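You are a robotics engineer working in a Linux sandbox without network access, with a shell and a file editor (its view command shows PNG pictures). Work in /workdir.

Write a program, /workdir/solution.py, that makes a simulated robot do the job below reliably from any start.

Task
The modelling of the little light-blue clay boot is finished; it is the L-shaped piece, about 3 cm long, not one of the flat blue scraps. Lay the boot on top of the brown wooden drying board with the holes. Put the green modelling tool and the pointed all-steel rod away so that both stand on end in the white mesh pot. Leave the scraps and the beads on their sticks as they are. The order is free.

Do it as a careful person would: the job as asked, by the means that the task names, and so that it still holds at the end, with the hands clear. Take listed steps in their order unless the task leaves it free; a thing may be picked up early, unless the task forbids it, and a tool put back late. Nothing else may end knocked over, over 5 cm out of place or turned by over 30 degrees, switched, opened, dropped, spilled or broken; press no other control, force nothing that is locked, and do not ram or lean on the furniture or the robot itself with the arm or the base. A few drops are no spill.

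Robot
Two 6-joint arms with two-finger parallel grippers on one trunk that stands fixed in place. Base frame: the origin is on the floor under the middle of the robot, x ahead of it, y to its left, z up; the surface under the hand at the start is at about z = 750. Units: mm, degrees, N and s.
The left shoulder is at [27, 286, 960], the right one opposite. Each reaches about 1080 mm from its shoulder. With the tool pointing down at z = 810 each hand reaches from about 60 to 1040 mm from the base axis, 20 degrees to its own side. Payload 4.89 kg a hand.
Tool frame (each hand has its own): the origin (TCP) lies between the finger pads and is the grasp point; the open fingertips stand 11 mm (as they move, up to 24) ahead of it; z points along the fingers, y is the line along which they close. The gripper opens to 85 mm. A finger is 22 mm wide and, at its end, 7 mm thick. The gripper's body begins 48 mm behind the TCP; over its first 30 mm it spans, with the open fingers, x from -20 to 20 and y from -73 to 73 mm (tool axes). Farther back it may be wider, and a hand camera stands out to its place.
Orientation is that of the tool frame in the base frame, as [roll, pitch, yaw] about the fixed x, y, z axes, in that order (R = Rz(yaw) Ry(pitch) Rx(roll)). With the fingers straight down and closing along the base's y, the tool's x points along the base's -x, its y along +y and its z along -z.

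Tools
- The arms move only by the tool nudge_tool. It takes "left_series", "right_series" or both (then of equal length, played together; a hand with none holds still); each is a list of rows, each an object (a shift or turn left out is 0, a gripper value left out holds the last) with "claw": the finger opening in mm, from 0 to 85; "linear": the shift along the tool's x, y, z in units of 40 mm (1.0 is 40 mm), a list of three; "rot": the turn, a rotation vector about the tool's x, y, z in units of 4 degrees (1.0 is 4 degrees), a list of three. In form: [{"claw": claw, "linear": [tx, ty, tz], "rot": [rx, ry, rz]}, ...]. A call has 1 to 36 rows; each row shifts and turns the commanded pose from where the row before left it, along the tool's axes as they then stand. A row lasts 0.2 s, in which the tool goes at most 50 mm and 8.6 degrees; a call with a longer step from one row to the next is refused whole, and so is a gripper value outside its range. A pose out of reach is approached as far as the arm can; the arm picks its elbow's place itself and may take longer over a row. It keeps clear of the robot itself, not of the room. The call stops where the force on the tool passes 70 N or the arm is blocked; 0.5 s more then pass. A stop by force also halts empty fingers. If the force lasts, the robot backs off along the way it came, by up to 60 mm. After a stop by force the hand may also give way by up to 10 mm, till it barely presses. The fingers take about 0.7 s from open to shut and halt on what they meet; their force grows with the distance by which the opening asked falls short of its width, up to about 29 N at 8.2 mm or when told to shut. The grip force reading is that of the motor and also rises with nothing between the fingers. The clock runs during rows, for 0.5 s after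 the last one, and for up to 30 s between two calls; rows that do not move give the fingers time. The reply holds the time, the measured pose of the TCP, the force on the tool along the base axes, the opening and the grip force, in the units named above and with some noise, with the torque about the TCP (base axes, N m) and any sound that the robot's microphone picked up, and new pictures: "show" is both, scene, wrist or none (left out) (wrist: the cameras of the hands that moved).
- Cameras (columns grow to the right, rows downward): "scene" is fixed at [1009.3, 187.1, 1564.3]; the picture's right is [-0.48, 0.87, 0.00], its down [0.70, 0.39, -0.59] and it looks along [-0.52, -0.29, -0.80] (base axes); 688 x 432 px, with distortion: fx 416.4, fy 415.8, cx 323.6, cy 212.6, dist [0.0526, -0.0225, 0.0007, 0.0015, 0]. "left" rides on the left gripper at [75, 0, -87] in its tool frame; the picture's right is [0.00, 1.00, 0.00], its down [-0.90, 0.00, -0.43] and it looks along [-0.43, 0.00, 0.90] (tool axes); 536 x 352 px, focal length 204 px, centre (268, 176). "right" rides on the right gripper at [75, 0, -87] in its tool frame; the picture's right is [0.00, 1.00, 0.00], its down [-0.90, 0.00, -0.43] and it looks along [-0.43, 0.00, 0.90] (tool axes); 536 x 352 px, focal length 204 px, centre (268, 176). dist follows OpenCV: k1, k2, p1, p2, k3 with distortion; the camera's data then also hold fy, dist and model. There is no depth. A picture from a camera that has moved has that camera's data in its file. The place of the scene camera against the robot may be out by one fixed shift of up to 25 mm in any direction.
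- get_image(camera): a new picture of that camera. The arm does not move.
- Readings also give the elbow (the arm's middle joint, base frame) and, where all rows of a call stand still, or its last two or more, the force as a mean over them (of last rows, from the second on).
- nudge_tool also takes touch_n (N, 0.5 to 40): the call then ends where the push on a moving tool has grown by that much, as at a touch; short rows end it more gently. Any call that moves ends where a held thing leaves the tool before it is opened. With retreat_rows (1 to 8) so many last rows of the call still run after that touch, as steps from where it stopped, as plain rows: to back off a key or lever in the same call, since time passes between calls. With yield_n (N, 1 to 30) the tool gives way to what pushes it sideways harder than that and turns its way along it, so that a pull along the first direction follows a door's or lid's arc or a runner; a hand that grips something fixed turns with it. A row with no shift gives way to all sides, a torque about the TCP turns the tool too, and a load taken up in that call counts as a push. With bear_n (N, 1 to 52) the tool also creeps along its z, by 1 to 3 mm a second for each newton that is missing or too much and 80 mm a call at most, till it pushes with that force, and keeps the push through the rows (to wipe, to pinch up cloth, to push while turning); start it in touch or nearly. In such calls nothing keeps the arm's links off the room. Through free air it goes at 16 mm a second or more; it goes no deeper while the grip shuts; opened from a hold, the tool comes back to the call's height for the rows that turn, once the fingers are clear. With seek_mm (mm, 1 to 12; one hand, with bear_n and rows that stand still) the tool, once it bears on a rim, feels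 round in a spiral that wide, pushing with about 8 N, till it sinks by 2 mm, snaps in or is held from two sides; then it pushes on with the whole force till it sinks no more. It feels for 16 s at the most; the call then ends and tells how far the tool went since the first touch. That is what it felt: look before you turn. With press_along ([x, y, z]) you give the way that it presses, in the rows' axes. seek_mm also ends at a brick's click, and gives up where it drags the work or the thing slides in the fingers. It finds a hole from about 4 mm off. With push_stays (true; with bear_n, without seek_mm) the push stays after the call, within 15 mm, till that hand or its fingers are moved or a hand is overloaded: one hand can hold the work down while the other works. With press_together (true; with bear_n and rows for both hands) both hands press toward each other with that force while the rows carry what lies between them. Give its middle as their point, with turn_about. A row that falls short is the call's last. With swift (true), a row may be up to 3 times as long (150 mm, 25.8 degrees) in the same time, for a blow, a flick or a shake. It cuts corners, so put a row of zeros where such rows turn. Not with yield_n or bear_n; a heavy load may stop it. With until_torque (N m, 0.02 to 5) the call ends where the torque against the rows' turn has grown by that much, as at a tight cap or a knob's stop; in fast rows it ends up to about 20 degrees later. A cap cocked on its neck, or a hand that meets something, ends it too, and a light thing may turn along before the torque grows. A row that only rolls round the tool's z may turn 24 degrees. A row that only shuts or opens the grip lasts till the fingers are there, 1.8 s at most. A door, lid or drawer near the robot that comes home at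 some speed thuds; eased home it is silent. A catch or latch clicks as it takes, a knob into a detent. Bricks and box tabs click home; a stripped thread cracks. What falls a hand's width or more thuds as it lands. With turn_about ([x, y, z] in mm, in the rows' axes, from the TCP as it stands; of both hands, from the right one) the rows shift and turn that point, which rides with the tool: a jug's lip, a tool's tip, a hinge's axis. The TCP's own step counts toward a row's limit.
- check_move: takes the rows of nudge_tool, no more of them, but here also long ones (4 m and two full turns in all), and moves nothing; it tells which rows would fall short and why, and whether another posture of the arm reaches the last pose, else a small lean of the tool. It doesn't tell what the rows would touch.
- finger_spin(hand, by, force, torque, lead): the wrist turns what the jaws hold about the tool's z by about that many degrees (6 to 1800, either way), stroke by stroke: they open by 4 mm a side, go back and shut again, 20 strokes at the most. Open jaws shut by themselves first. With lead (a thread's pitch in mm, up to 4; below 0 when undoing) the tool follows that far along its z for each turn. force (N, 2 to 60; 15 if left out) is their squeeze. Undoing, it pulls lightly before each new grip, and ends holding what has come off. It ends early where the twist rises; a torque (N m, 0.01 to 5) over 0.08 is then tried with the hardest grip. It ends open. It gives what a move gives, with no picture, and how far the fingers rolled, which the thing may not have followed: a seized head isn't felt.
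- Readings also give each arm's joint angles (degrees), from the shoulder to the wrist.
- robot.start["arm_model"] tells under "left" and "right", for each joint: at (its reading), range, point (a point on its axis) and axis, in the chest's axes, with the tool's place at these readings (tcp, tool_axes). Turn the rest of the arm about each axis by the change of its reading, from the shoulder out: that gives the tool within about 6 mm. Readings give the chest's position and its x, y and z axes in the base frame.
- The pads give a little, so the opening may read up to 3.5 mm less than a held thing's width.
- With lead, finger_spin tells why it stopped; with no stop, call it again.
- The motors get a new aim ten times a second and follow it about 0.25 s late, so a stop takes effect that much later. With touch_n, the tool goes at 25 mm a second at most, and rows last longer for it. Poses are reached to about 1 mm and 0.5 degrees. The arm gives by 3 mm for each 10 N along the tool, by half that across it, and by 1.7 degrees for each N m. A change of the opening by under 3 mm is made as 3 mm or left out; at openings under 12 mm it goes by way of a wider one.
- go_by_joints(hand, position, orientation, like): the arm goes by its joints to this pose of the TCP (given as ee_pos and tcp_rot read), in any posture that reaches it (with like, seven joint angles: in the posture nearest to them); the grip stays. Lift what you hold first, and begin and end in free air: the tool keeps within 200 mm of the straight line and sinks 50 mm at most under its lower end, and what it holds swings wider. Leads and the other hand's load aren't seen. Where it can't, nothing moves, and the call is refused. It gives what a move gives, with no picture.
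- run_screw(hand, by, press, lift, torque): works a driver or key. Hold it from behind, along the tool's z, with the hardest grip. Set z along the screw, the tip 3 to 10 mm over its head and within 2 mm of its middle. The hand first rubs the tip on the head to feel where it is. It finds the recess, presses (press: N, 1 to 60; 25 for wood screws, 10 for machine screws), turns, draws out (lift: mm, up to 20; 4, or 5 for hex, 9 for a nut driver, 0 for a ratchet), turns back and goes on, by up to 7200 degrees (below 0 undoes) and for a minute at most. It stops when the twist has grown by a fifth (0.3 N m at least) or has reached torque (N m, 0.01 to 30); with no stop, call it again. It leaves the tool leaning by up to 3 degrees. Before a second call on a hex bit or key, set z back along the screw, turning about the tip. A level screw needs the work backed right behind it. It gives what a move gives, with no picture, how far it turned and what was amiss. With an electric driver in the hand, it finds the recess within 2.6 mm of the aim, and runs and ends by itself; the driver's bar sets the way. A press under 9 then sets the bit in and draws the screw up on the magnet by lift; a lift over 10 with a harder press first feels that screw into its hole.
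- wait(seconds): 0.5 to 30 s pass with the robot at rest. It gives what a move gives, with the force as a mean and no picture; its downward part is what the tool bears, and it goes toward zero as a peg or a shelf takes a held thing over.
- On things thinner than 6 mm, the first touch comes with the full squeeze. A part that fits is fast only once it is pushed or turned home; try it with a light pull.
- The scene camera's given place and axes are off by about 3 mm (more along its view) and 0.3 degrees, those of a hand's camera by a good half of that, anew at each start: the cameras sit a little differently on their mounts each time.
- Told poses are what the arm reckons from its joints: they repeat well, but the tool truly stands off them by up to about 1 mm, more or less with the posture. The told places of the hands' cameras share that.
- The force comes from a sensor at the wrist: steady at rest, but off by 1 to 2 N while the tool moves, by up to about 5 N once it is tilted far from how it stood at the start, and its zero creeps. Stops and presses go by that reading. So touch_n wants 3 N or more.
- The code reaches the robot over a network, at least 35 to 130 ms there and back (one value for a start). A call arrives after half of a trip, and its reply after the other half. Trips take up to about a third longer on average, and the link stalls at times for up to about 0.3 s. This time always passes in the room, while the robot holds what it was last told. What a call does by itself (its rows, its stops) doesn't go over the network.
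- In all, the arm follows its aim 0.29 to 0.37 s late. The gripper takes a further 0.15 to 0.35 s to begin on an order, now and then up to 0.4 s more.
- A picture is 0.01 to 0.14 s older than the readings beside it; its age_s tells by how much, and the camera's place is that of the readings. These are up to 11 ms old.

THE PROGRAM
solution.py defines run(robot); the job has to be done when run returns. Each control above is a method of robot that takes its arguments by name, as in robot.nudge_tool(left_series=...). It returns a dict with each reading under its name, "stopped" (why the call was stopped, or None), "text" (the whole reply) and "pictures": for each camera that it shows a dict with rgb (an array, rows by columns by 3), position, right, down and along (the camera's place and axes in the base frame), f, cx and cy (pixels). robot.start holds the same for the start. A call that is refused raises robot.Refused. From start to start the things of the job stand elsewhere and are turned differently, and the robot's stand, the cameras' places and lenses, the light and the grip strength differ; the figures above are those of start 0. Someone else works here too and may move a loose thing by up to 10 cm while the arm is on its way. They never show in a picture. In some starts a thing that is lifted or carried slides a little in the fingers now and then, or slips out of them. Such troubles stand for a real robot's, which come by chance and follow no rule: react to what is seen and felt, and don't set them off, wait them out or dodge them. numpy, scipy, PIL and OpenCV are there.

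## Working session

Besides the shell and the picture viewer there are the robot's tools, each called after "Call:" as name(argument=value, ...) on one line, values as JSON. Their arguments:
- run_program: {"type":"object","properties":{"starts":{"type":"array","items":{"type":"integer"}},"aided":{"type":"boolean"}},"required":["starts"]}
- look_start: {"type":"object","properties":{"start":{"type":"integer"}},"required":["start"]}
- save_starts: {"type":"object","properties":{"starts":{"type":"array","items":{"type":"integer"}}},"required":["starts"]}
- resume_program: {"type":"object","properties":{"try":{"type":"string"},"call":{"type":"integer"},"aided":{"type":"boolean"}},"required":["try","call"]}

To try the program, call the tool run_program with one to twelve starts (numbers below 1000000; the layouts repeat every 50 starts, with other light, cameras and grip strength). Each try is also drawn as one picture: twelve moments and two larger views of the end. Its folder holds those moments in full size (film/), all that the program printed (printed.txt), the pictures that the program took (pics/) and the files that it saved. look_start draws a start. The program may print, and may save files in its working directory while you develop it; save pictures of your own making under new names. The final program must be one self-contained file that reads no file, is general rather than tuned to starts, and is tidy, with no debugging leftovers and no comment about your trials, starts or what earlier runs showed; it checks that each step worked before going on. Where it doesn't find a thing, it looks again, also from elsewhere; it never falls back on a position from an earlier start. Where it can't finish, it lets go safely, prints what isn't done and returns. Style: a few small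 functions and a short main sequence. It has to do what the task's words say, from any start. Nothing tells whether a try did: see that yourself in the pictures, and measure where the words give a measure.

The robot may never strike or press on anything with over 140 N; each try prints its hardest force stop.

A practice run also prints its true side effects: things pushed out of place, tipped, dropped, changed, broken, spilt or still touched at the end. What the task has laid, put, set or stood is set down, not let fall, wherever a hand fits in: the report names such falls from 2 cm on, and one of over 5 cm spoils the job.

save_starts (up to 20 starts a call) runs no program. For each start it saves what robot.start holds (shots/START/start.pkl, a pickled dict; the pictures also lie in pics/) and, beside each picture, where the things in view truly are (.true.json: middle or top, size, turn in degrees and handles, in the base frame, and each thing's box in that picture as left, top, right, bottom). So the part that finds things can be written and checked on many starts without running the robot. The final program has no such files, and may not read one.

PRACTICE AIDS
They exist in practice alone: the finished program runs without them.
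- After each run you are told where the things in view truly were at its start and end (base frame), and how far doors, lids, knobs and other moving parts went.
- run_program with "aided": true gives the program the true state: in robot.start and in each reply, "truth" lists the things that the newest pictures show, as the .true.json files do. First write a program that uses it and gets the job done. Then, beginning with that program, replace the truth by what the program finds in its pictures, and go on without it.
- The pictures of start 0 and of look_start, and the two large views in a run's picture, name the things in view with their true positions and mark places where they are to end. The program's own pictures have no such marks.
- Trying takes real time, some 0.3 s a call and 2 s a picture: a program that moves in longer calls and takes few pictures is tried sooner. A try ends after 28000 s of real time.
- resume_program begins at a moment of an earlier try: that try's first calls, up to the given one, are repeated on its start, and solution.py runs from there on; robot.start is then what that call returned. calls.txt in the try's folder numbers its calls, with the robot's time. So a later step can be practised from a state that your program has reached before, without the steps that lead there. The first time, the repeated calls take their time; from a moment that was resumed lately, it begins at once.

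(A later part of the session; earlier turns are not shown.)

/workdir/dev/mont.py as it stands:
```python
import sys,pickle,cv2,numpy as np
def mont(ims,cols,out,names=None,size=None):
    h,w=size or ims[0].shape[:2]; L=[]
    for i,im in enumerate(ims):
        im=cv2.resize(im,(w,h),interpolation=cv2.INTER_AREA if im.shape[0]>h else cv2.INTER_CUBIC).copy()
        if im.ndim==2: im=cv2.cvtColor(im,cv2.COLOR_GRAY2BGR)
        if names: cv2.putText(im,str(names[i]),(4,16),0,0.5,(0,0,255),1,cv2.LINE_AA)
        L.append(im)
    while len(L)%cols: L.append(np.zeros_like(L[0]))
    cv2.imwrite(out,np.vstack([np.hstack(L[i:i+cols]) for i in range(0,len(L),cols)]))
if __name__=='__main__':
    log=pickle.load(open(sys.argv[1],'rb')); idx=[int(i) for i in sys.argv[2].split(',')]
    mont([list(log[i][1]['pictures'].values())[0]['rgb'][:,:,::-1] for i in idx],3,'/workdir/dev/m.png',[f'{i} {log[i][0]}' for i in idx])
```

```bash
cd /workdir; cat dev/act.py
```

```text
def nearby(model, yaw, spread=15):
    return model._replace(yaws=yaw + np.arange(-spread, spread + 1, 1.5))


def curved_handle(picture, point, azimuth):
    """Middle and direction of the stretch of the green tool that the finger pads will touch."""
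    grid = ground_grid(point, 15, 0.5)
    green = (tool_green(top_view(picture, grid, 756))[0] > 0.5) & within(grid, point, 15)
    if green.sum() < 100:
        return point, azimuth
    dx, dy, x, y = cv2.fitLine(np.float32(grid[green]), cv2.DIST_L2, 0, 0.01, 0.01).ravel()
    return at((x, y), 0), aligned(np.degrees(np.arctan2(dy, dx)), azimuth)


# ---------------------------------------------------------------- moving

LOW, HIGH = 815, 950    # heights of travel: under the lamp, and over all that stands on the table
FINGERTIP = 24          # how far nearly shut fingers reach beyond the grasp point


class Trouble(Exception):
    """A step did not turn out as planned."""


class Hand:
    def __init__(self, robot, side):
        self.robot, self.side, self.outward = robot, side, 1 if side == 'left' else -1
        self.taken_from = None
        self.read(robot.start)

    def read(self, reply):
        self.place = np.array(reply[self.side + '_ee_pos'])
        self.opening = reply[self.side + '_grip_width']
        self.axes = Rotation.from_euler('xyz', reply[self.side + '_tcp_rot'], degrees=True).as_matrix()
        self.azimuth = (np.degrees(np.arctan2(self.axes[1, 1], self.axes[0, 1])) + 90) % 360
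        self.tilt = np.degrees(np.arctan2(self.axes[2, 0], -self.axes[2, 2]))

    def play(self, rows, **options):
        try:
            reply = self.robot.nudge_tool(**{self.side + '_series': rows}, **options)
        except self.robot.Refused as refusal:
            raise Trouble(f'a move was refused: {refusal}') from refusal
        self.read(reply)
        return reply['stopped']

    def move(self, place, azimuth=None, tilt=None, step=35, **options):
        """Go straight to a pose. With touch_n, tells whether a touch ended the move."""
        start = np.r_[self.place, self.azimuth, self.tilt]
        change = np.r_[place, self.azimuth if azimuth is None else azimuth, self.tilt if tilt is None else tilt] - start
        count = 1 + int(max(np.linalg.norm(change[:3]) / step, np.linalg.norm(change[3:]) / 6.5))
        frames = [self.axes] + [attitude(*(start + change * (i + 1) / count)[3:]) for i in range(count)]
        rows = [{'linear': (now.T @ change[:3] / count / 40).tolist(),
                 'rot': (np.degrees(Rotation.from_matrix(now.T @ then).as_rotvec()) / 4).tolist()}
                for now, then in zip(frames, frames[1:])]
        for first in range(0, count, 36):
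            stopped = self.play(rows[first:first + 36], **options)
            if stopped and 'left the tool' in stopped:
                self.taken_from = None
                raise Trouble('it slipped out of the fingers')
            if stopped and not options:
                raise Trouble('the arm was stopped on its way')
            if stopped:
                return True
        if np.linalg.norm(self.place - place) > 12:
            raise Trouble('the arm does not reach')
        return False

    def grip(self, opening):
        self.play([{'claw': opening}])
        return self.opening

    def take(self, opening):
        """Close on a thing, and note the pose in case it has to be put back."""
        self.taken_from = self.place, self.azimuth
        return self.grip(opening)

    def let_go(self, opening):
        self.taken_from = None
        self.grip(opening)

    def look(self):
        picture = dict(self.robot.get_image(camera=self.side)['pictures'][self.side])
        picture['clear'] = clear_of_fingers(picture, self.opening)
        return picture


class Bench:
    """The two hands and what they have learnt about the table."""

    def __init__(self, robot):
        self.left, self.right = Hand(robot, 'left'), Hand(robot, 'right')
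        self.mat = self.pot = None
        self.survey_shifts = cycle((0, -130, 130))
        self.holds = deque((40, 52, 24))    # how far from its middle to take a tool; the next one after a miss

    @property
    def lamp(self):
        """Beyond this x the desk lamp hangs over the table, and the wrist has to stay low."""
        return 500 if self.mat is None else self.mat[0] - 25

    def floor(self, point):
        return MAT_TOP if np.all(np.abs(point - self.mat)[:2] < (150, 225)) else TABLE

    def travel(self, hand, place, azimuth, tilt=0, height=HIGH):
        """Go up, across and down to a pose, ducking under the lamp."""
        def way_up(point):
            edge, low = (min(point[0], self.lamp), point[1]), max(point[2], LOW)
            return [point, at(point, low), at(edge, low), at(edge, max(low, height))]

        for point in way_up(hand.place):
            if np.linalg.norm(point - hand.place) > 3:
                hand.move(point)
        for point in way_up(place)[::-1]:
            if np.linalg.norm(np.r_[point - hand.place, azimuth - hand.azimuth, tilt - hand.tilt]) > 3:
                hand.move(point, azimuth, tilt)

    def park(self, hand):
        self.travel(hand, at((400, 480 * hand.outward), 1050), 180)

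    def park_both(self):
        for hand in sorted((self.left, self.right), key=lambda hand: hand.place[2]):
            self.park(hand)

    def hands_are_clear(self):
        return min(self.left.place[2], self.right.place[2]) > HIGH + 50

    def call_on(self, hand):
        """Give the table to this hand alone."""
        self.park(self.right if hand is self.left else self.left)
        return hand


# ---------------------------------------------------------------- finding

# Places to look from, measured from the middle of the mat.
OVER_BOARD = [(-50, 130), (-40, 230), (-40, 30)]
OVER_MAT = [(-70, -30), (-50, 130), (-130, 50), (-70, -140), (-200, -20)]


def survey(bench):
    """Look along the near side of the table with both hands, for the mat and the pot."""
    shift, pictures = next(bench.survey_shifts), []
    for hand, y in ((bench.right, -330), (bench.left, 200)):
        bench.travel(bench.call_on(hand), at((400, y + shift), 1050), 180, 12)
        pictures.append(hand.look())
    if bench.mat is None:
        mat = match(MAT, pictures, np.array([650, 0, 0]), 260)
        if mat.score < MAT.sure:
            raise Trouble('the mat is not to be seen')
        bench.mat = mat.place
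    strip = [match_pot(picture, at((bench.mat[0] - 340, y), 0), 170)
             for picture in pictures for y in range(-660, 661, 330)]
    bench.pot = max(strip, key=lambda fit: fit.score).place


def overviews(bench, hand, viewpoints):
    """Pictures of the table from one viewpoint after another, each with the middle of what it shows."""
    for offset in viewpoints:
        place = at(bench.mat[:2] + offset, HIGH)
        bench.travel(hand, place, 180, -5)
        hand.grip(85)
        yield hand.look(), place


def search(bench, hand, model, viewpoints):
    for picture, middle in overviews(bench, hand, viewpoints):
        found = match(model, [picture], middle, 190)
        if found.score >= model.sure:
            return found
    raise Trouble(f'the {model.name} is not to be seen')


def confirm(picture, model, found, reach=22):
    """Look again from close by, since things may be moved while the hand is on its way."""
    again = match(nearby(model, found.yaw), [picture], found.place, reach)
    if again.score < model.sure:
        raise Trouble(f'the {model.name} is no longer where it was seen')
    return again


# ---------------------------------------------------------------- the boot

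AJAR = 22               # opening round the boot's shaft
PINCH = 9.6             # opening to ask for on it: the fingers end within 1 mm of that, which leaves no dent
LOOSE = 9.45            # a pinch that ends wider than this does not hold
LYING = 0.71            # least close-up score of a boot that lies on its side


def prepare_pinch(hand):
    """Leave the fingers ajar so that their next closing is likely to hold. Returns the opening to ask for.

    The fingers close in steps of 2 mm from where they stand, and working them in the air shifts that place."""
    narrower = PINCH - 1.1
    for _ in range(20):
        hand.grip(narrower)
        if hand.grip(AJAR) > AJAR + 0.25:
            return PINCH
    return narrower


def shaft_grasp(bench, hand, boot):
    """Grasp point and azimuth on the boot's shaft, from two close looks a quarter turn apart.

    The camera's offset on its mount turns with the hand, so the two looks together cancel it."""
    azimuth = np.clip((boot.yaw + 180) % 360, 18, 342)
    turn, fits = -90 if azimuth > 180 else 90, []
    for side, approach in ((azimuth + turn, partial(bench.travel, hand)), (azimuth, hand.move)):
        approach(at(boot.place - 20 * heading(side), LOW), side)
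        picture = hand.look()
        fits.append(match(BOOT._replace(yaws=range(0, 360, 2)), [picture], boot.place, 20))
    if np.mean([fit.score for fit in fits]) < LYING:
        shaft = confirm(picture, UPRIGHT_BOOT, boot).place
        return at(shaft, bench.floor(shaft) + FINGERTIP + 12), azimuth
    first, second = (fit.place @ (1, 1j, 0) for fit in fits)
    offset = (first - second) / (np.exp(1j * np.radians(turn)) - 1)
    if abs(offset) > 9:
        raise Trouble('the boot has moved')
    shaft = fits[1].place - (offset.real, offset.imag, 0) + 13 * heading(fits[1].yaw)
    return at(shaft, bench.floor(shaft) + FINGERTIP + 1.7), np.clip((fits[1].yaw + 180) % 360, 18, 342)


def check_boot_held(hand):
    picture, between = hand.look(), hand.place + 4 * heading(hand.azimuth)
    grid = ground_grid(between, 45, 0.7)
    view = top_view(dict(picture, clear=np.ones_like(picture['clear'])), grid, hand.place[2] - 20)
    if np.mean(clay_blue(view)[0][within(grid, between, 8)] > 0) < 0.3:
        hand.let_go(AJAR)
        raise Trouble('the boot is not in the fingers')


def pick_boot(bench, hand):
    """Pinch the boot by its shaft and lift it. Returns how far it hangs below the grasp point."""
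    boot = search(bench, hand, BOOT, OVER_MAT)
    for _ in range(5):
        pinch = prepare_pinch(hand)
        grasp, azimuth = shaft_grasp(bench, hand, boot)
        hand.move(grasp + 14 * UP, azimuth, 0)
        if hand.move(grasp, azimuth, 0, step=4, touch_n=3) and hand.place[2] > grasp[2] + 2:
            raise Trouble('the fingers met something beside the boot')
        if hand.take(pinch) < LOOSE:
            hang = hand.place[2] - bench.floor(grasp)
            hand.move(at(grasp, LOW), step=8)
            check_boot_held(hand)
            return hang
        hand.let_go(AJAR)
        hand.move(at(grasp, LOW), step=10)
    raise Trouble('the pinch stays too loose')


def find_board(bench, hand):
    for picture, _ in overviews(bench, hand, OVER_BOARD):
        board = match(BOARD, [picture], at(bench.mat[:2] + (60, 130), 0), 220)
        if board.score >= BOARD.sure:
            return board, picture
    raise Trouble('the board is not to be seen')


def free_corner(board):
    """Grasp point and azimuth at the board's near right corner, with the hand's thin side to the beads."""
    along = aligned(board.yaw, 250)
    return board.place + 48 * heading(along) - 20 * heading(along + 90), along - 40


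def lay_boot(bench):
    hand = bench.call_on(bench.left)
    board, _ = find_board(bench, hand)
    level = BOARD_TOP + pick_boot(bench, hand)
    for _ in range(3):
        corner, azimuth = free_corner(board)
        bench.travel(hand, at(corner, level + 12), azimuth, height=LOW)
        board = confirm(hand.look(), BOARD._replace(sure=0.2), board, 110)
        if apart(free_corner(board)[0], corner) < 10:
            check_boot_held(hand)
            hand.move(at(corner, level + 0.3), step=3, touch_n=3)
            hand.let_go(AJAR)
            hand.move(at(corner, LOW + 15), step=10)
            return
    raise Trouble('the board does not stay in its place')


def boot_is_laid(bench):
    board, picture = find_board(bench, bench.call_on(bench.left))
    boot = match(BOOT._replace(heights=[BOARD_TOP + 5]), [picture], board.place, 85)
    offset = np.array([heading(board.yaw), heading(board.yaw + 90)]) @ (boot.place - board.place)
    return boot.score >= BOOT.sure and np.all(np.abs(offset) < (76, 46))


# ---------------------------------------------------------------- the tools

POT_SURE = 0.33
EMPTY = 1               # shut fingers that stand narrower than this hold nothing
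STEEP = 74              # tilt of the hand that brings a held tool nearly upright


def look_at_tool(bench, hand, tool):
    """Find the tool and hover over its near end. Returns its middle, its direction and the close picture."""
    toward_pot = [share * (bench.pot - bench.mat)[:2] + (30, 0) for share in (0.6, 1)]
    found = search(bench, hand, tool, OVER_MAT + toward_pot)
    azimuth = aligned(found.yaw, 180)
    hand.grip(60)
    over = found.place + 55 * heading(azimuth)
    height = POT_RIM + 30 if apart(over, bench.pot) < 110 else 835 if over[0] < bench.lamp else LOW
    bench.travel(hand, at(over, height), azimuth)
    picture = hand.look()
    found = confirm(picture, tool, found)
    return found.place, aligned(found.yaw, azimuth), picture


def pick_tool(bench, hand, tool):
    """Take the tool by the half nearer to the robot. Returns its free end in the hand's axes."""
    middle, azimuth, picture = look_at_tool(bench, hand, tool)
    far_end, grasp = middle - 74 * heading(azimuth), middle + bench.holds[0] * heading(azimuth)
    if apart(grasp, bench.pot) < 90:
        grasp = middle + min(bench.holds) * heading(azimuth)
    if tool is GREEN:
        grasp, azimuth = curved_handle(picture, grasp, azimuth)
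    level = bench.floor(grasp) + FINGERTIP
    hand.grip(26)
    hand.move(at(grasp, hand.place[2]), azimuth, 0)
    hand.move(at(grasp, level - 6), azimuth, 0, step=3, touch_n=3)
    hand.move(hand.place + UP)
    if hand.place[2] > level + 14 or not EMPTY < hand.take(0) < 20:
        hand.let_go(26)
        bench.holds.rotate()
        raise Trouble(f'the fingers did not get hold of the {tool.name}')
    free_end = hand.axes.T @ (at(far_end, hand.place[2] - 21) - hand.place)
    hand.move(at(grasp, LOW), step=10)
    return free_end


def hand_for_pot(bench):
    return bench.call_on(bench.left if bench.pot[1] > -30 else bench.right)


def look_into_pot(bench, hand):
    """Bring the camera right above the pot, following it if it was moved."""
    for _ in range(5):
        swing = np.degrees(np.arccos(np.clip((bench.lamp - 20 - bench.pot[0]) / 235, -0.2, 0.94)))
        azimuth = 180 + hand.outward * swing
        bench.travel(hand, at(bench.pot - 65 * heading(azimuth), HIGH + 15), azimuth, 10)
        picture = hand.look()
        pot = match_pot(picture, bench.pot, 120)
        if pot.score < POT_SURE:
            survey(bench)
            bench.call_on(hand)
            continue
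        moved, bench.pot = apart(pot.place, bench.pot), pot.place
        if moved < 15:
            return picture
    raise Trouble('the pot is not to be seen')


def stand_in_pot(bench, hand, free_end, side):
    """Turn the held tool upright, lower its free end to the floor of the pot and let it go."""
    for back, aside in ((12, 12 * side), (12, -12 * side), (0, 0)):
        look_into_pot(bench, hand)
        if hand.opening < EMPTY:
            hand.let_go(40)
            raise Trouble('it slipped out of the fingers')
        azimuth = hand.azimuth
        axes = attitude(azimuth, STEEP)
        spot = bench.pot - back * heading(azimuth) + aside * axes[:, 1] - axes @ free_end
        hand.move(spot + (POT_RIM + 62) * UP, azimuth, STEEP)
        blocked = hand.move(spot + (TABLE + 28) * UP, step=15, touch_n=5)
        if not blocked and hand.move(spot + (TABLE - 20) * UP, step=3, touch_n=3):
            hand.let_go(40)
            hand.move(hand.place - 40 * axes[:, 2] + 70 * UP)
            return
        hand.move(spot + (POT_RIM + 62) * UP)
    raise Trouble('the way into the pot is blocked')


def stow_tool(bench, tool, side):
    look_into_pot(bench, hand_for_pot(bench))
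    hand = hand_for_pot(bench)
    stand_in_pot(bench, hand, pick_tool(bench, hand, tool), side)


def tool_is_stowed(bench, tool):
    picture = look_into_pot(bench, hand_for_pot(bench))
    lower_end = tool._replace(outlines=[symmetric([(-22, 5), (22, 5)])], heights=[TABLE + 10], yaws=range(0, 180, 6))
    return match(lower_end, [picture], bench.pot, 18).score > 0.1


# ---------------------------------------------------------------- the job

Step = namedtuple('Step', 'name do is_done')


def put_back(bench):
    """Set down whatever a hand still holds where it was taken from."""
    for hand in (bench.left, bench.right):
        if hand.taken_from:
            place, azimuth = hand.taken_from
            bench.travel(hand, place + 15 * UP, azimuth, height=hand.place[2])
            hand.move(place, step=3, touch_n=3)
            hand.let_go(AJAR)


def persist(bench, step, tries=4):
    """Try a step till it is seen to be done. Returns None then, or else what went wrong."""
    reason = 'it did not stay there'
    for _ in range(tries):
        try:
            try:
                step.do()
            except Trouble as trouble:
                reason = trouble
                put_back(bench)
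            if step.is_done():
                return None
        except Trouble as trouble:
            reason = trouble
    return reason


def work_through(bench, steps):
    """Do the steps, and come back to those that failed, since one thing may have lain in another's way."""
    undone = [step for step in steps if persist(bench, step)]
    reasons = {step.name: persist(bench, step) for step in undone}
    for name, reason in reasons.items():
        if reason:
            print(f'Not done: {name} ({reason}).')


def run(robot):
    bench = Bench(robot)
    work_through(bench, [Step('finding the mat and the pot, and so the whole job',
                              partial(survey, bench), lambda: bench.pot is not None)])
    if bench.pot is not None:
        work_through(bench, [
            Step('laying the boot on the board', partial(lay_boot, bench), partial(boot_is_laid, bench)),
            *(Step(f'standing the {tool.name} in the pot', partial(stow_tool, bench, tool, side),
                   partial(tool_is_stowed, bench, tool)) for tool, side in ((ROD, 1), (GREEN, -1)))])
    work_through(bench, [Step('moving the hands clear', bench.park_both, bench.hands_are_clear)])
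```

```bash
cd /workdir; cat dev/build.py dev/wrap.py dev/exp3.py dev/ev11.py dev/summ.py
```

```text
import sys
s=open('/workdir/dev/see.py').read()+open('/workdir/dev/act.py').read()
if 'log' in sys.argv: s+=open('/workdir/dev/wrap.py').read()
compile(s,'solution.py','exec'); open('/workdir/solution.py','w').write(s); print(len(s.splitlines()),'lines')


# ================================================================ logging wrapper (development only)
import pickle, sys, time, traceback
_F=open('trace.txt','w'); _LOG=[]; _T={}; _EV=[]
np.set_printoptions(precision=1,suppress=True,linewidth=200)
_KEY={'boot':'creased clay boot','board':'wooden drying board','green tool':'green modelling tool','steel rod':'steel detail rod','pot':'pot'}
def _p(*a): print(*a,file=_F,flush=True)
def _who():
    return '/'.join(f.name for f in traceback.extract_stack()[:-2] if f.name in _NAMES)
_NAMES={'survey','search','confirm','prepare_pinch','pick_boot','check_boot_held','find_board','lay_boot','boot_is_laid','pick_tool','look_into_pot','stand_in_pot','tool_is_stowed','put_back','shaft_grasp','park','look_at_tool'}|set(globals().get('_MORE',()))
_c=lambda t:np.array(t.get('centre',t.get('top')))
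def _note(rep):
    for t in rep.get('truth',[]):
        if t['name'] in _KEY.values():
            o=_T.get(t['name'])
            if o is None or np.abs(_c(o)-_c(t)).max()>2: _p('     truth',t['name'],_c(t),t.get('yaw'),t.get('tilt'))
        _T[t['name']]=t
class _Spy:
    def __init__(s,r): s.r=r; s.start=r.start; s.Refused=r.Refused; s.n=0; _note(r.start)
    def nudge_tool(s,**k):
        r=s.r.nudge_tool(**k); s.n+=1; h='left' if 'left_series' in k else 'right'; rows=k[h+'_series']; _note(r); s.last=r
        extra=[l for l in r['text'].split('\n') if not l.startswith(('left','right','chest','t:','stopped'))]
        _p(s.n,_who(),h[0],'t',r['t'],'claw' if 'claw' in rows[0] else f'n{len(rows)}',rows[0].get('claw',''),np.array(r[h+'_ee_pos']),np.array(r[h+'_tcp_rot']).round(),'F',r[h+'_ft_force'],'w',r[h+'_grip_width'],'g',r[h+'_gripper_force'],('STOP '+r['stopped'][:110]) if r['stopped'] else '',('EXTRA',extra) if extra else '')
        return r
    def get_image(s,**k):
        r=s.r.get_image(**k); s.n+=1; _note(r); h=k['camera']
        _LOG.append((_who(),dict(pictures=r['pictures'],truth=list(_T.values()),opening=s.last[h+'_grip_width'] if h in('left','right') else 0,call=s.n)))
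        _p(s.n,_who(),'picture',len(_LOG)-1); return r
    def __getattr__(s,n): return getattr(s.r,n)
_match,_match_pot,_run,_init=match,match_pot,run,Trouble.__init__
def _err(name,f):
    t=_T.get(_KEY.get(name)); return '' if t is None else f'err {(f.place-_c(t))[:2]} true_yaw {t.get("yaw")} z {_c(t)[2]}'
def match(model,*a,**k):
    f=_match(model,*a,**k); _p('   MATCH',_who().split('/')[-1],model.name,f'{f.score:.2f}',f.place[:2],f.yaw,_err(model.name,f)); return f
def match_pot(*a,**k):
    f=_match_pot(*a,**k)
    if f.score>0.2 or 'survey' not in _who(): _p('   MATCH',_who().split('/')[-1],'pot',f'{f.score:.2f}',f.place[:2],_err('pot',f))
    return f
def _tinit(s,*a): _init(s,*a); _p('  TROUBLE',a); print('trouble:',*a)
Trouble.__init__=_tinit
def run(robot):
    try: _run(_Spy(robot))
    finally: pickle.dump(_LOG,open('log.pkl','wb')); _F.close()

_KEYS={8: 710, 29: 978, 5: 840, 12: 1003, 26: 800, 9: 818}

_real=_run
def _lay(bench,hand,tool,spot,az):
    fe=pick_tool(bench,hand,tool); hand.move(at(hand.place,835))
    g=spot+40*heading(az); bench.travel(hand,at(g,800),az,height=835); hand.move(at(g,770),step=3,touch_n=3); hand.let_go(26); hand.move(at(g,LOW))
def _exp(robot):
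    k=robot.start['left_ee_pos'][0]+robot.start['left_ee_pos'][1]; s=min(_KEYS,key=lambda s:abs(_KEYS[s]-k))
    if s==9:
        global search,look_into_pot
        S,Lp,seen=search,look_into_pot,set(); n=[0]
        def search(b,h,m,v):
            f=S(b,h,m,v)
            if m.name not in seen: seen.add(m.name); f=f._replace(place=f.place+(-50,45,0))
            return f
        def look_into_pot(b,h):
            n[0]+=1
            if n[0] in(1,2,5): b.pot=b.pot+((0,95,0),(70,-70,0),0,0,(-60,80,0))[n[0]-1]
            return Lp(b,h)
        return _real(robot)
    bench=Bench(robot); survey(bench); hand=bench.call_on(bench.left); m=bench.mat
    if s==8: _lay(bench,hand,ROD,np.array([556,-200,0.]),227)
    if s==5: _lay(bench,hand,ROD,m+(-85,-70,0)+40*heading(110)*0,265)
    if s==12:
        _lay(bench,hand,ROD,m+(-210,-60,0),50); _lay(bench,hand,GREEN,m+(-90,-60,0),100)
    if s==26:
        hang=pick_boot(bench,hand); spot=m+(-75,20,0)+(-100,0,0)
        bench.travel(hand,at(spot,TABLE+hang+12),120,height=LOW); hand.move(at(spot,TABLE+hang),step=3,touch_n=3); hand.let_go(AJAR); hand.move(at(spot,LOW))
    if s==29:
        for i in range(6):
            boot=search(bench,hand,BOOT,OVER_MAT); pinch=prepare_pinch(hand); g,az=shaft_grasp(bench,hand,boot)
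            if g[2]>785: break
            g=g-5.5*heading(az); hand.move(g+14*UP,az,0); hand.move(g,step=4,touch_n=3)
            if hand.grip(pinch)<LOOSE: hand.move(g+20*UP,step=8); hand.move(g+20*UP-50*heading(0)); hand.move(g+20*UP); hand.move(g+14*UP)
            hand.grip(AJAR); hand.move(at(g,LOW))
    bench.park(hand); hand.grip(85); robot.start=robot.last; _p('======== PROLOGUE OVER'); _real(robot)
_run=_exp
import pickle,glob,sys,numpy as np
exec(open('/workdir/dev/see.py').read()+open('/workdir/dev/act.py').read())
def bare_streak(view):
    light=blur(view.light,1); sides=-edges(view.light,0.025); ok=~grown(blur(view.green,1)>0.1,13)
    return [(1+above(blur(np.abs(light-ground(light,21)),1.5),0.06,0.04))/2*ok,sides.real*ok,sides.imag*ok]
res={}; G=[]
GR=GREEN._replace(outlines=[symmetric([(-75,3),(-30,4.5),(15,7.5),(50,8),(75,2)])],yaws=range(0,360,3))
for d in sorted(glob.glob('/workdir/runs/01[4-7]*')+glob.glob('/workdir/runs/020*')):
    for t,e in pickle.load(open(d+'/log.pkl','rb')):
        T={x['name']:np.array(x.get('centre',x.get('top'))) for x in e['truth']}
        pic=dict(list(e['pictures'].values())[0]); pic['clear']=clear_of_fingers(pic,e['opening'])
        g=[x for x in e['truth'] if x['name']=='green modelling tool']
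        if t.endswith('search') and 'pick_tool' in t and g and g[0]['centre'][2]<770 and apart(g[0]['centre'],pic['position'])<170:
            f=match(GR,[pic],T['green modelling tool'],15); b=match(nearby(GR,f.yaw+180),[pic],T['green modelling tool'],15); G.append((f.score,b.score,(f.yaw-g[0]['yaw']+180)%360-180,*(f.place-T['green modelling tool'])[:2]))
        if 'look_into_pot' not in t or 'survey' in t or 'pot' not in T: continue
        pot=match_pot(pic,T['pot'],25)
        if apart(pic['position'],pot.place)>25 or pot.score<.3: continue
        ins=lambda n: n in T and apart(T[n],T['pot'])<40 and T[n][2]<830
        key=(bool(ins('steel detail rod')),bool(ins('green modelling tool')))
        sc=[]
        for ev,o,r in ((steel_streak,(-22,22),18),(bare_streak,(-22,22),18),(steel_streak,(0,65),14),(bare_streak,(0,65),14),(bare_streak,(-10,55),16),(tool_green,(0,65),14),(tool_green,(-10,55),16)):
            sc.append(match(ROD._replace(evidence=ev,outlines=[symmetric([(o[0],5),(o[1],5)])],heights=[760],yaws=range(0,360,6)),[pic],pot.place,r).score)
        res.setdefault(key,[]).append(sc)
for k,v in res.items():
    v=np.array(v); print(k,len(v),'min',v.min(0).round(2),'max',v.max(0).round(2))
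G=np.array(G); print(len(G),'green',G.min(0).round(2),G.max(0).round(2),'margin',(G[:,0]-G[:,1]).min().round(3),'wrong',(np.abs(G[:,2])>90).sum())
import sys,glob,re
for d in sorted(glob.glob(f'/workdir/runs/{sys.argv[1]}*')):
    L=open(d+'/trace.txt').read().split('\n'); print('==',d.split('/')[-1])
    pin=[re.search(r' w (\S+)',l).group(1) if 'claw 8.5' in l else '|' for l in L if ('claw 8.5' in l or 'claw 0 ' in l) and 'boot' in l]
    print('  pinch',' '.join(pin))
    m=[]
    import numpy as np
    vec=lambda l:np.array([float(x) for x in re.search(r'\[(.*?)\]',l).group(1).split()])
    try:
        b=vec([l for l in L if 'truth creased' in l][0]); l=[l for l in L if 'pick_boot l' in l and 'claw 8.5' in l][0]; p=vec(l); u=np.array([.848,.530]); e=(p-b)[:2]
        print('  grasp along %.1f lat %.1f z %.1f'%(e@u,e@[-u[1],u[0]],p[2]))
    except IndexError: pass
    for l in L:
        if 'MATCH' in l:
            w=l.split(); sc=re.search(r' (-?\d\.\d\d) ',l).group(1); name=l[l.index(w[2],l.index(w[1])+len(w[1])):l.index(sc)].split()[-1]
            short={'survey':'sv','find_board':'fb','search':'s','confirm':'c','check_boot_held':'held','boot_is_laid':'laid','look_into_pot':'lp','tool_is_stowed':'in','shaft_grasp':'sg'}.get(w[1],w[1])
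            e=re.search(r'err \[\s*(\S+)\s+(\S+?)\s*\]',l); far=e and abs(float(e.group(1)))+abs(float(e.group(2)))>16 and short not in('in','held')
            m.append(f'{short}:{name[:5]} {sc[1:] if sc[0]=="0" else sc}'+('!' if far else ''))
        if 'TROUBLE' in l: m.append('\n   **'+l.strip()[8:]+'\n  ')
        if 'EXTRA' in l: m.append(l[l.index('EXTRA'):][:100])
    print('  ',', '.join(m))
    last={}
    for l in L:
        if l.startswith('     truth'): last[l.split('[')[0].split()[-1]]=' '.join(l[l.index('['):].replace('None','').split())
    if last: print('   end',last)
```

View /workdir/start0/pics/000_scene.png

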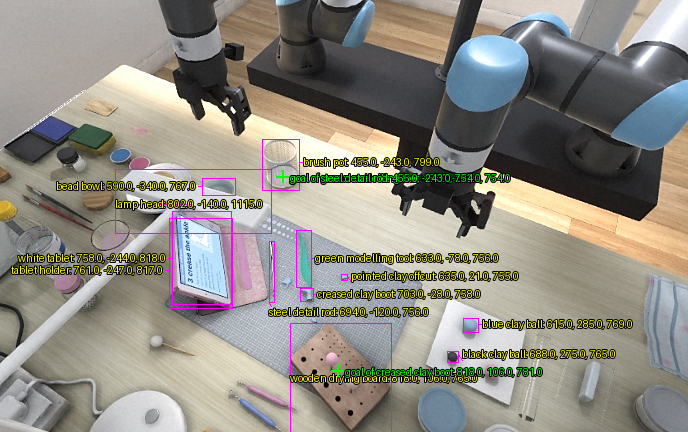

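```bash
cd /workdir; ls runs; ls runs/020* | head -40; cat dev/crop.py; grep -n "PROLOGUE" -A 120 runs/020*5/trace.txt | cut -c1-200 | head -150
```

```text
003_start0
004_start0
005_start0
006_start0
007_start1
007_start12
007_start15
007_start2
007_start24
007_start8
008_start1
009_start8
010_start2
010_start8
011_start2
012_start2
012_start8
013_start8
014_start0
014_start5
015_start12
015_start15
015_start17
015_start26
015_start29
015_start8
016_start15
016_start26
016_start29
016_start8
017_start1
017_start10
017_start11
017_start13
017_start2
017_start3
017_start4
017_start6
017_start7
017_start9
018_start11
018_start15
018_start29
018_start6
019_start11
019_start15
019_start29
019_start6
020_start12
020_start26
020_start29
020_start5
020_start8
020_start9
runs/020_start12:
calls.txt
film
film.png
log.pkl
pics
printed.txt
solution.py
trace.txt

runs/020_start26:
calls.txt
film
film.png
log.pkl
pics
printed.txt
solution.py
trace.txt

runs/020_start29:
calls.txt
film
film.png
log.pkl
pics
printed.txt
solution.py
trace.txt

runs/020_start5:
calls.txt
film
film.png
log.pkl
pics
printed.txt
solution.py
trace.txt

import sys,pickle,cv2,numpy as np
sys.path.insert(0,'/workdir/dev')
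from mont import mont
ims=[];names=[]
box=(198,130,338,250); cols=5
for a in sys.argv[1:]:
    if a.startswith('box='): box=eval(a[4:]); continue
    if a.startswith('cols='): cols=int(a[5:]); continue
    r,idx=a.split(':'); log=pickle.load(open(f'/workdir/runs/{r.replace("/","_start")}/log.pkl','rb'))
    for i in map(int,idx.split(',')):
        im=list(log[i][1]['pictures'].values())[0]['rgb'][box[1]:box[3],box[0]:box[2],::-1]; ims.append(im); names.append(f'{r} {i} {log[i][0].split("/")[-1]}')
w=1500//cols
mont(ims,cols,'/workdir/dev/m.png',names,(w*(box[3]-box[1])//(box[2]-box[0]),w))
48:======== PROLOGUE OVER
49-32 survey r t 52.1 n5  [ 400.5 -329.8 1050. ] [ 180.  -12. -180.] F [0.2, 0.7, 0.8] w 85.1 g 0.0  
50-33 survey picture 4
51-34 survey/park r t 53.9 n5  [ 399.4 -480.6 1050.3] [ 180.    0. -180.] F [0.2, 0.7, 0.9] w 85.1 g 0.0  
52-35 survey l t 56.3 n9  [ 400.6  199.3 1050. ] [ 180.  -12. -180.] F [-0.5, -0.1, -0.1] w 85.1 g 0.0  
53-36 survey picture 5
54-   MATCH survey mat 0.59 [618. -48.] 0 
55-   MATCH survey pot 0.39 [359.   55.5] err [4.  2.5] true_yaw -138.0 z 754.0
56-   MATCH survey pot 0.53 [356.   52.5] err [ 1.  -0.5] true_yaw -138.0 z 754.0
57-37 lay_boot/find_board l t 58.8 n7  [567.5  82.  949.2] [ 180.    5. -180.] F [-0.2, 0.3, 0.5] w 85.1 g 0.0  
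58-38 lay_boot/find_board l t 59.6 claw 85 [567.5  82.4 949.5] [-180.    5. -180.] F [-0.2, 0.5, 0.6] w 85.1 g 0.1  
59-39 lay_boot/find_board picture 6
60-   MATCH find_board board 0.82 [716. 100.] 72 err [-2. -6.] true_yaw -108.0 z 765.0
61-40 lay_boot/pick_boot/search l t 61.9 n5  [547.6 -78.7 950. ] [180.   5. 180.] F [0.1, 0.4, 0.7] w 85.1 g 0.1  
62-41 lay_boot/pick_boot/search l t 62.8 claw 85 [547.7 -78.4 950.2] [-180.    5. -180.] F [-0.1, 0.8, 0.6] w 85.1 g 0.1  
63-42 lay_boot/pick_boot/search picture 7
64-   MATCH search boot 0.76 [600.5 -25.5] 30 err [-2.5  2.5] true_yaw None z 758.0
65-43 lay_boot/pick_boot/prepare_pinch l t 69.5 claw 8.5 [547.7 -78.4 950.2] [-180.    5. -180.] F [0.0, 0.7, 0.5] w 9.2 g 0.1  
66-44 lay_boot/pick_boot/prepare_pinch l t 70.8 claw 22 [547.7 -78.4 950.2] [-180.    5. -180.] F [-0.1, 0.6, 0.6] w 22.0 g 0.1  
67-45 lay_boot/pick_boot/prepare_pinch l t 72.1 claw 8.5 [547.7 -78.4 950.2] [-180.    5. -180.] F [-0.2, 0.8, 0.4] w 8.5 g 0.0  
68-46 lay_boot/pick_boot/prepare_pinch l t 73.2 claw 22 [547.7 -78.4 950.2] [-180.    5. -180.] F [-0.2, 1.0, 0.5] w 22.3 g 0.1  
69-47 lay_boot/pick_boot/shaft_grasp l t 75.9 n10  [592.9 -42.7 950.5] [180.   0. 120.] F [0.1, 0.3, 0.6] w 22.3 g 0.2  
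70-48 lay_boot/pick_boot/shaft_grasp l t 77.5 n4  [592.5 -42.1 814.7] [180.  -0. 120.] F [0.0, 0.2, 0.8] w 22.3 g 0.0  
71-49 lay_boot/pick_boot/shaft_grasp l t 78.3 n1  [610.6 -43.4 815.2] [-180.    0.  120.] F [-0.3, 0.4, 0.5] w 22.3 g 0.1  
72-50 lay_boot/pick_boot/shaft_grasp picture 8
73-   MATCH shaft_grasp boot 0.76 [599.1 -24.1] 34 err [-3.9  3.9] true_yaw None z 758.0
74-51 lay_boot/pick_boot/shaft_grasp l t 83.0 n14  [618.2 -15.4 815.7] [ 180.    0. -150.] F [-0.5, 0.0, 0.1] w 22.3 g 0.1  
75-52 lay_boot/pick_boot/shaft_grasp picture 9
76-   MATCH shaft_grasp boot 0.83 [601.2 -25.5] 34 err [-1.8  2.5] true_yaw None z 758.0
77-53 lay_boot/pick_boot l t 85.2 n1  [611.2 -16.  792.4] [-180.   -0. -146.] F [-0.1, 0.3, 0.7] w 22.3 g 0.1  
78-54 lay_boot/pick_boot l t 86.7 n4  [611.9 -16.6 778.4] [-180.   -0. -146.] F [0.3, 0.4, 0.5] w 22.3 g 0.0  
79-55 lay_boot/pick_boot l t 88.0 claw 9.6 [612.  -16.6 778.4] [ 180.   -0. -146.] F [0.2, 0.4, 0.1] w 8.8 g 0.3  
80-     truth creased clay boot [602. -28. 795.] None None
81-56 lay_boot/pick_boot l t 89.7 n5  [610.7 -16.7 814.7] [-180.   -0. -146.] F [-0.4, 0.0, 0.4] w 8.8 g 0.4  
82-57 lay_boot/pick_boot/check_boot_held picture 10
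83-     truth creased clay boot [584. -27. 795.] None None
84-58 lay_boot l t 90.6 n1  [593.2 -16.2 814.9] [-180.   -0. -146.] F [-0.5, 0.3, 0.1] w 8.8 g 0.1  
85-     truth creased clay boot [584.  50. 796.] None None
86-59 lay_boot l t 91.9 n3  [593.3  60.4 816.4] [ 180.    0. -148.] F [-0.1, 0.0, 0.6] w 8.8 g 0.4  
87-     truth creased clay boot [672.  50. 795.] None None
88-60 lay_boot l t 93.2 n3  [682.   60.4 815.1] [ 180.    0. -148.] F [-0.5, 0.3, 0.6] w 8.8 g 0.0  
89-61 lay_boot picture 11
90-   MATCH confirm board 0.33 [720. 106.] 72.0 err [2. 0.] true_yaw -108.0 z 765.0
91-62 lay_boot/check_boot_held picture 12
92-     truth creased clay boot [673.  50. 783.] None None
93-63 lay_boot l t 94.9 n4  [682.1  60.5 803.2] [-180.    0. -148.] F [0.2, 0.0, 0.7] w 8.8 g 0.4  
94-64 lay_boot l t 96.2 claw 22 [682.2  60.5 803.2] [-180.    0. -148.] F [0.2, 0.0, 0.4] w 21.6 g 0.1  
95-65 lay_boot l t 97.5 n3  [682.   60.7 829.7] [ 180.    0. -148.] F [-0.1, 0.1, 0.5] w 21.6 g 0.1  
96-66 boot_is_laid/find_board l t 98.7 n3  [593.1  59.9 829.9] [ 180.    0. -148.] F [0.2, 0.5, 0.0] w 21.6 g 0.0  
97-67 boot_is_laid/find_board l t 100.2 n4  [592.9  61.5 950. ] [-180.    0. -148.] F [-0.1, 0.1, 0.1] w 21.6 g 0.0  
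98-68 boot_is_laid/find_board l t 101.9 n5  [568.4  81.7 950.2] [-180.    5.  180.] F [0.1, 0.2, 0.3] w 21.6 g 0.0  
99-69 boot_is_laid/find_board l t 103.8 claw 85 [568.4  81.7 950.1] [180.   5. 180.] F [-0.1, 0.1, 0.4] w 85.1 g 0.1  
100-70 boot_is_laid/find_board picture 13
101-   MATCH find_board board 0.74 [716. 100.] 72 err [-2. -6.] true_yaw -108.0 z 765.0
102-   MATCH boot_is_laid boot 0.80 [669.1  54.5] 30 err [-3.9  4.5] true_yaw None z 783.0
103-71 look_into_pot l t 108.0 n5  [415.7  77.4 964.4] [-180.  -10. -157.] F [0.0, 0.0, -0.5] w 85.1 g 0.2  
104-72 look_into_pot picture 14
105-   MATCH look_into_pot pot 0.55 [356.  51.] err [ 1. -2.] true_yaw -138.0 z 754.0
106-73 pick_tool/look_at_tool/search l t 110.2 n6  [548.3 -78.2 949.5] [-180.    5.  180.] F [0.1, 0.4, 0.7] w 85.1 g 0.1  
107-74 pick_tool/look_at_tool/search l t 111.1 claw 85 [548.2 -78.  949.5] [-180.    5.  180.] F [0.1, 0.6, 0.7] w 85.1 g 0.1  
108-75 pick_tool/look_at_tool/search picture 15
109-   MATCH search steel rod 0.42 [ 532. -156.] 264 err [ -1. -37.] true_yaw 86.0 z 758.0
110-76 pick_tool/look_at_tool l t 115.4 claw 60 [548.2 -78.  949.5] [-180.    5.  180.] F [0.2, 0.5, 0.6] w 60.5 g 0.0  
111-77 pick_tool/look_at_tool l t 118.7 n13  [ 525.8 -210.9  950.9] [180.  -0. -96.] F [-0.3, -0.1, 0.8] w 60.5 g 0.1  
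112-78 pick_tool/look_at_tool l t 120.1 n4  [ 526.8 -210.3  834.2] [180.  -0. -96.] F [-0.3, -0.2, 0.5] w 60.5 g 0.1  
113-79 pick_tool/look_at_tool picture 16
114-   MATCH confirm steel rod 0.39 [ 532. -162.] 264.0 err [ -1. -43.] true_yaw 86.0 z 758.0
115-80 pick_tool l t 121.6 claw 26 [ 526.7 -210.4  834.4] [-180.    0.  -96.] F [-0.3, -0.3, 0.5] w 26.5 g 0.0  
116-81 pick_tool l t 122.5 n1  [ 528.3 -201.3  834.7] [180.  -0. -96.] F [0.0, 0.0, 0.4] w 26.5 g 0.1  
117-82 pick_tool l t 127.2 n22  [ 528.4 -201.7  780.3] [180.  -0. -96.] F [-0.3, 0.1, 1.0] w 26.5 g 0.1 STOP stopped in row 21 (left hand): the force on the tool changed by as much as was asked; the c
118-83 pick_tool l t 128.1 n1  [ 528.7 -201.6  781.4] [180.  -0. -96.] F [-0.2, -0.1, 0.3] w 26.5 g 0.1  
119-84 pick_tool l t 129.6 claw 0 [ 528.6 -201.6  781.4] [-180.    0.  -96.] F [-0.4, 0.2, 0.4] w 0.0 g 17.1  
120-85 pick_tool l t 131.1 claw 26 [ 528.6 -201.7  781.5] [-180.    0.  -96.] F [-0.2, 0.0, 0.6] w 25.9 g 0.1  
121-  TROUBLE ('the fingers did not get hold of the steel rod',)
122-86 tool_is_stowed/look_into_pot l t 131.9 n1  [ 528.6 -201.4  815.3] [-180.    0.  -96.] F [0.0, 0.0, 0.0] w 25.9 g 0.0  
123-87 tool_is_stowed/look_into_pot l t 133.4 n4  [ 528.5 -201.5  949.6] [180.  -0. -96.] F [0.0, 0.0, 0.2] w 25.9 g 0.1  
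124-88 tool_is_stowed/look_into_pot l t 136.3 n10  [417.4  75.7 966.1] [ 180.  -10. -158.] F [-0.4, -0.2, -0.1] w 25.9 g 0.1  
125-89 tool_is_stowed/look_into_pot picture 17
126-   MATCH look_into_pot pot 0.54 [356.  51.] err [ 1. -2.] true_yaw -138.0 z 754.0
127-   MATCH tool_is_stowed steel rod 0.03 [348.  59.] 138 err [-185.  178.] true_yaw 86.0 z 758.0
128-90 look_into_pot picture 18
129-   MATCH look_into_pot pot 0.56 [356.  51.] err [ 1. -2.] true_yaw -138.0 z 754.0
130-91 pick_tool/look_at_tool/search l t 138.4 n6  [548.4 -78.  950.1] [180.   5. 180.] F [-0.2, 0.1, 0.3] w 25.9 g 0.1  
131-92 pick_tool/look_at_tool/search l t 139.9 claw 85 [548.4 -77.9 950.2] [180.   5. 180.] F [-0.4, 0.4, 0.3] w 85.1 g 0.0  
132-93 pick_tool/look_at_tool/search picture 19
133-   MATCH search steel rod 0.42 [ 532. -152.] 264 err [ -1. -33.] true_yaw 86.0 z 758.0
134-94 pick_tool/look_at_tool l t 144.2 claw 60 [548.4 -77.9 950.2] [180.   5. 180.] F [-0.4, 0.2, 0.3] w 60.5 g 0.0  
135-95 pick_tool/look_at_tool l t 147.4 n13  [ 527.1 -206.6  949.6] [-180.   -0.  -96.] F [0.6, 0.3, 0.0] w 60.5 g 0.0  
136-96 pick_tool/look_at_tool l t 148.9 n4  [ 526.2 -206.6  835.8] [-180.    0.  -96.] F [0.1, 0.3, 0.7] w 60.5 g 0.2  
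137-97 pick_tool/look_at_tool picture 20
138-   MATCH confirm steel rod 0.39 [ 532. -162.] 264.0 err [ -1. -43.] true_yaw 86.0 z 758.0
139-98 pick_tool l t 150.4 claw 26 [ 526.  -206.6  835.7] [-180.   -0.  -96.] F [-0.1, 0.2, 0.3] w 26.5 g 0.0  
140-99 pick_tool l t 151.3 n1  [ 529.1 -186.1  835. ] [-180.   -0.  -96.] F [0.1, -0.2, 0.1] w 26.5 g 0.1  
141-100 pick_tool l t 156.0 n22  [ 529.6 -185.9  780.4] [-180.   -0.  -96.] F [-0.6, 0.3, 1.1] w 26.5 g 0.0 STOP stopped in row 21 (left hand): the force on the tool changed by as much as was asked; t
142-101 pick_tool l t 156.9 n1  [ 529.9 -185.8  781.2] [180.   0. -96.] F [-0.5, -0.2, 0.7] w 26.5 g 0.2  
143-102 pick_tool l t 158.4 claw 0 [ 529.7 -185.9  781.7] [180.   0. -96.] F [0.1, -0.2, 1.5] w 0.0 g 13.4  
144-103 pick_tool l t 159.9 claw 26 [ 529.7 -186.   781. ] [180.   0. -96.] F [0.6, 0.1, 0.7] w 25.9 g 0.0  
145-  TROUBLE ('the fingers did not get hold of the steel rod',)
146-104 tool_is_stowed/look_into_pot l t 160.9 n1  [ 529.5 -185.6  814.7] [180.   0. -96.] F [-0.4, 0.2, 0.5] w 25.9 g 0.1  
147-105 tool_is_stowed/look_into_pot l t 162.4 n4  [ 529.5 -185.7  950. ] [-180.   -0.  -96.] F [-0.6, 0.0, 0.4] w 25.9 g 0.0  
148-106 tool_is_stowed/look_into_pot l t 165.1 n10  [415.3  76.5 966. ] [-180.  -10. -158.] F [-0.1, -0.3, -0.2] w 25.9 g 0.0  
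149-107 tool_is_stowed/look_into_pot picture 21
150-   MATCH look_into_pot pot 0.53 [356.  51.] err [ 1. -2.] true_yaw -138.0 z 754.0
151-   MATCH tool_is_stowed steel rod 0.03 [362.  48.] 150 err [-173.  167.] true_yaw 87.0 z 758.0
152-108 look_into_pot picture 22
153-   MATCH look_into_pot pot 0.54 [356.  51.] err [ 1. -2.] true_yaw -138.0 z 754.0
154-109 pick_tool/look_at_tool/search l t 167.2 n6  [549.2 -78.  950.1] [ 180.    5. -180.] F [-0.1, 0.3, 0.4] w 25.9 g 0.0  
155-110 pick_tool/look_at_tool/search l t 168.9 claw 85 [549.4 -77.9 950.3] [ 180.    5. -180.] F [-0.2, 0.4, 0.4] w 85.1 g 0.1  
156-111 pick_tool/look_at_tool/search picture 23
157-   MATCH search steel rod 0.42 [ 533. -151.] 261 err [ -2. -32.] true_yaw 87.0 z 758.0
158-112 pick_tool/look_at_tool l t 172.9 claw 60 [549.4 -77.9 950.3] [ 180.    5. -180.] F [-0.2, 0.1, 0.4] w 60.5 g 0.0  
159-113 pick_tool/look_at_tool l t 176.2 n13  [ 523.5 -206.3  949.3] [180.   0. -99.] F [0.0, 0.6, 0.0] w 60.5 g 0.0  
160-114 pick_tool/look_at_tool l t 177.7 n4  [ 525.  -204.   834.4] [180.   0. -99.] F [-0.2, -0.1, 0.5] w 60.5 g 0.0  
161-115 pick_tool/look_at_tool picture 24
162-   MATCH confirm steel rod 0.41 [ 533. -164.] 264.0 err [ -2. -45.] true_yaw 87.0 z 758.0
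163-116 pick_tool l t 179.1 claw 26 [ 524.9 -204.   834.2] [180.   0. -99.] F [-0.3, -0.3, 0.5] w 26.5 g 0.1  
164-117 pick_tool l t 180.0 n1  [ 527.9 -215.4  834.4] [180.   0. -96.] F [-0.7, -0.2, 0.2] w 26.5 g 0.1  
165-118 pick_tool l t 184.8 n22  [ 528.  -215.4  780.3] [-180.    0.  -96.] F [-0.5, -0.1, 1.2] w 26.5 g 0.1 STOP stopped in row 21 (left hand): the force on the tool changed by as much as was asked; 
166-119 pick_tool l t 185.6 n1  [ 527.9 -215.8  781.1] [180.   0. -96.] F [-0.8, 0.0, 0.5] w 26.5 g 0.0  
167-120 pick_tool l t 186.9 claw 0 [ 527.9 -215.8  781.2] [180.   0. -96.] F [-0.8, -0.1, 0.5] w 0.0 g 16.4  
168-121 pick_tool l t 188.4 claw 26 [ 527.9 -215.8  781.2] [180.   0. -96.] F [-0.7, 0.1, 0.6] w 25.9 g 0.1  
```

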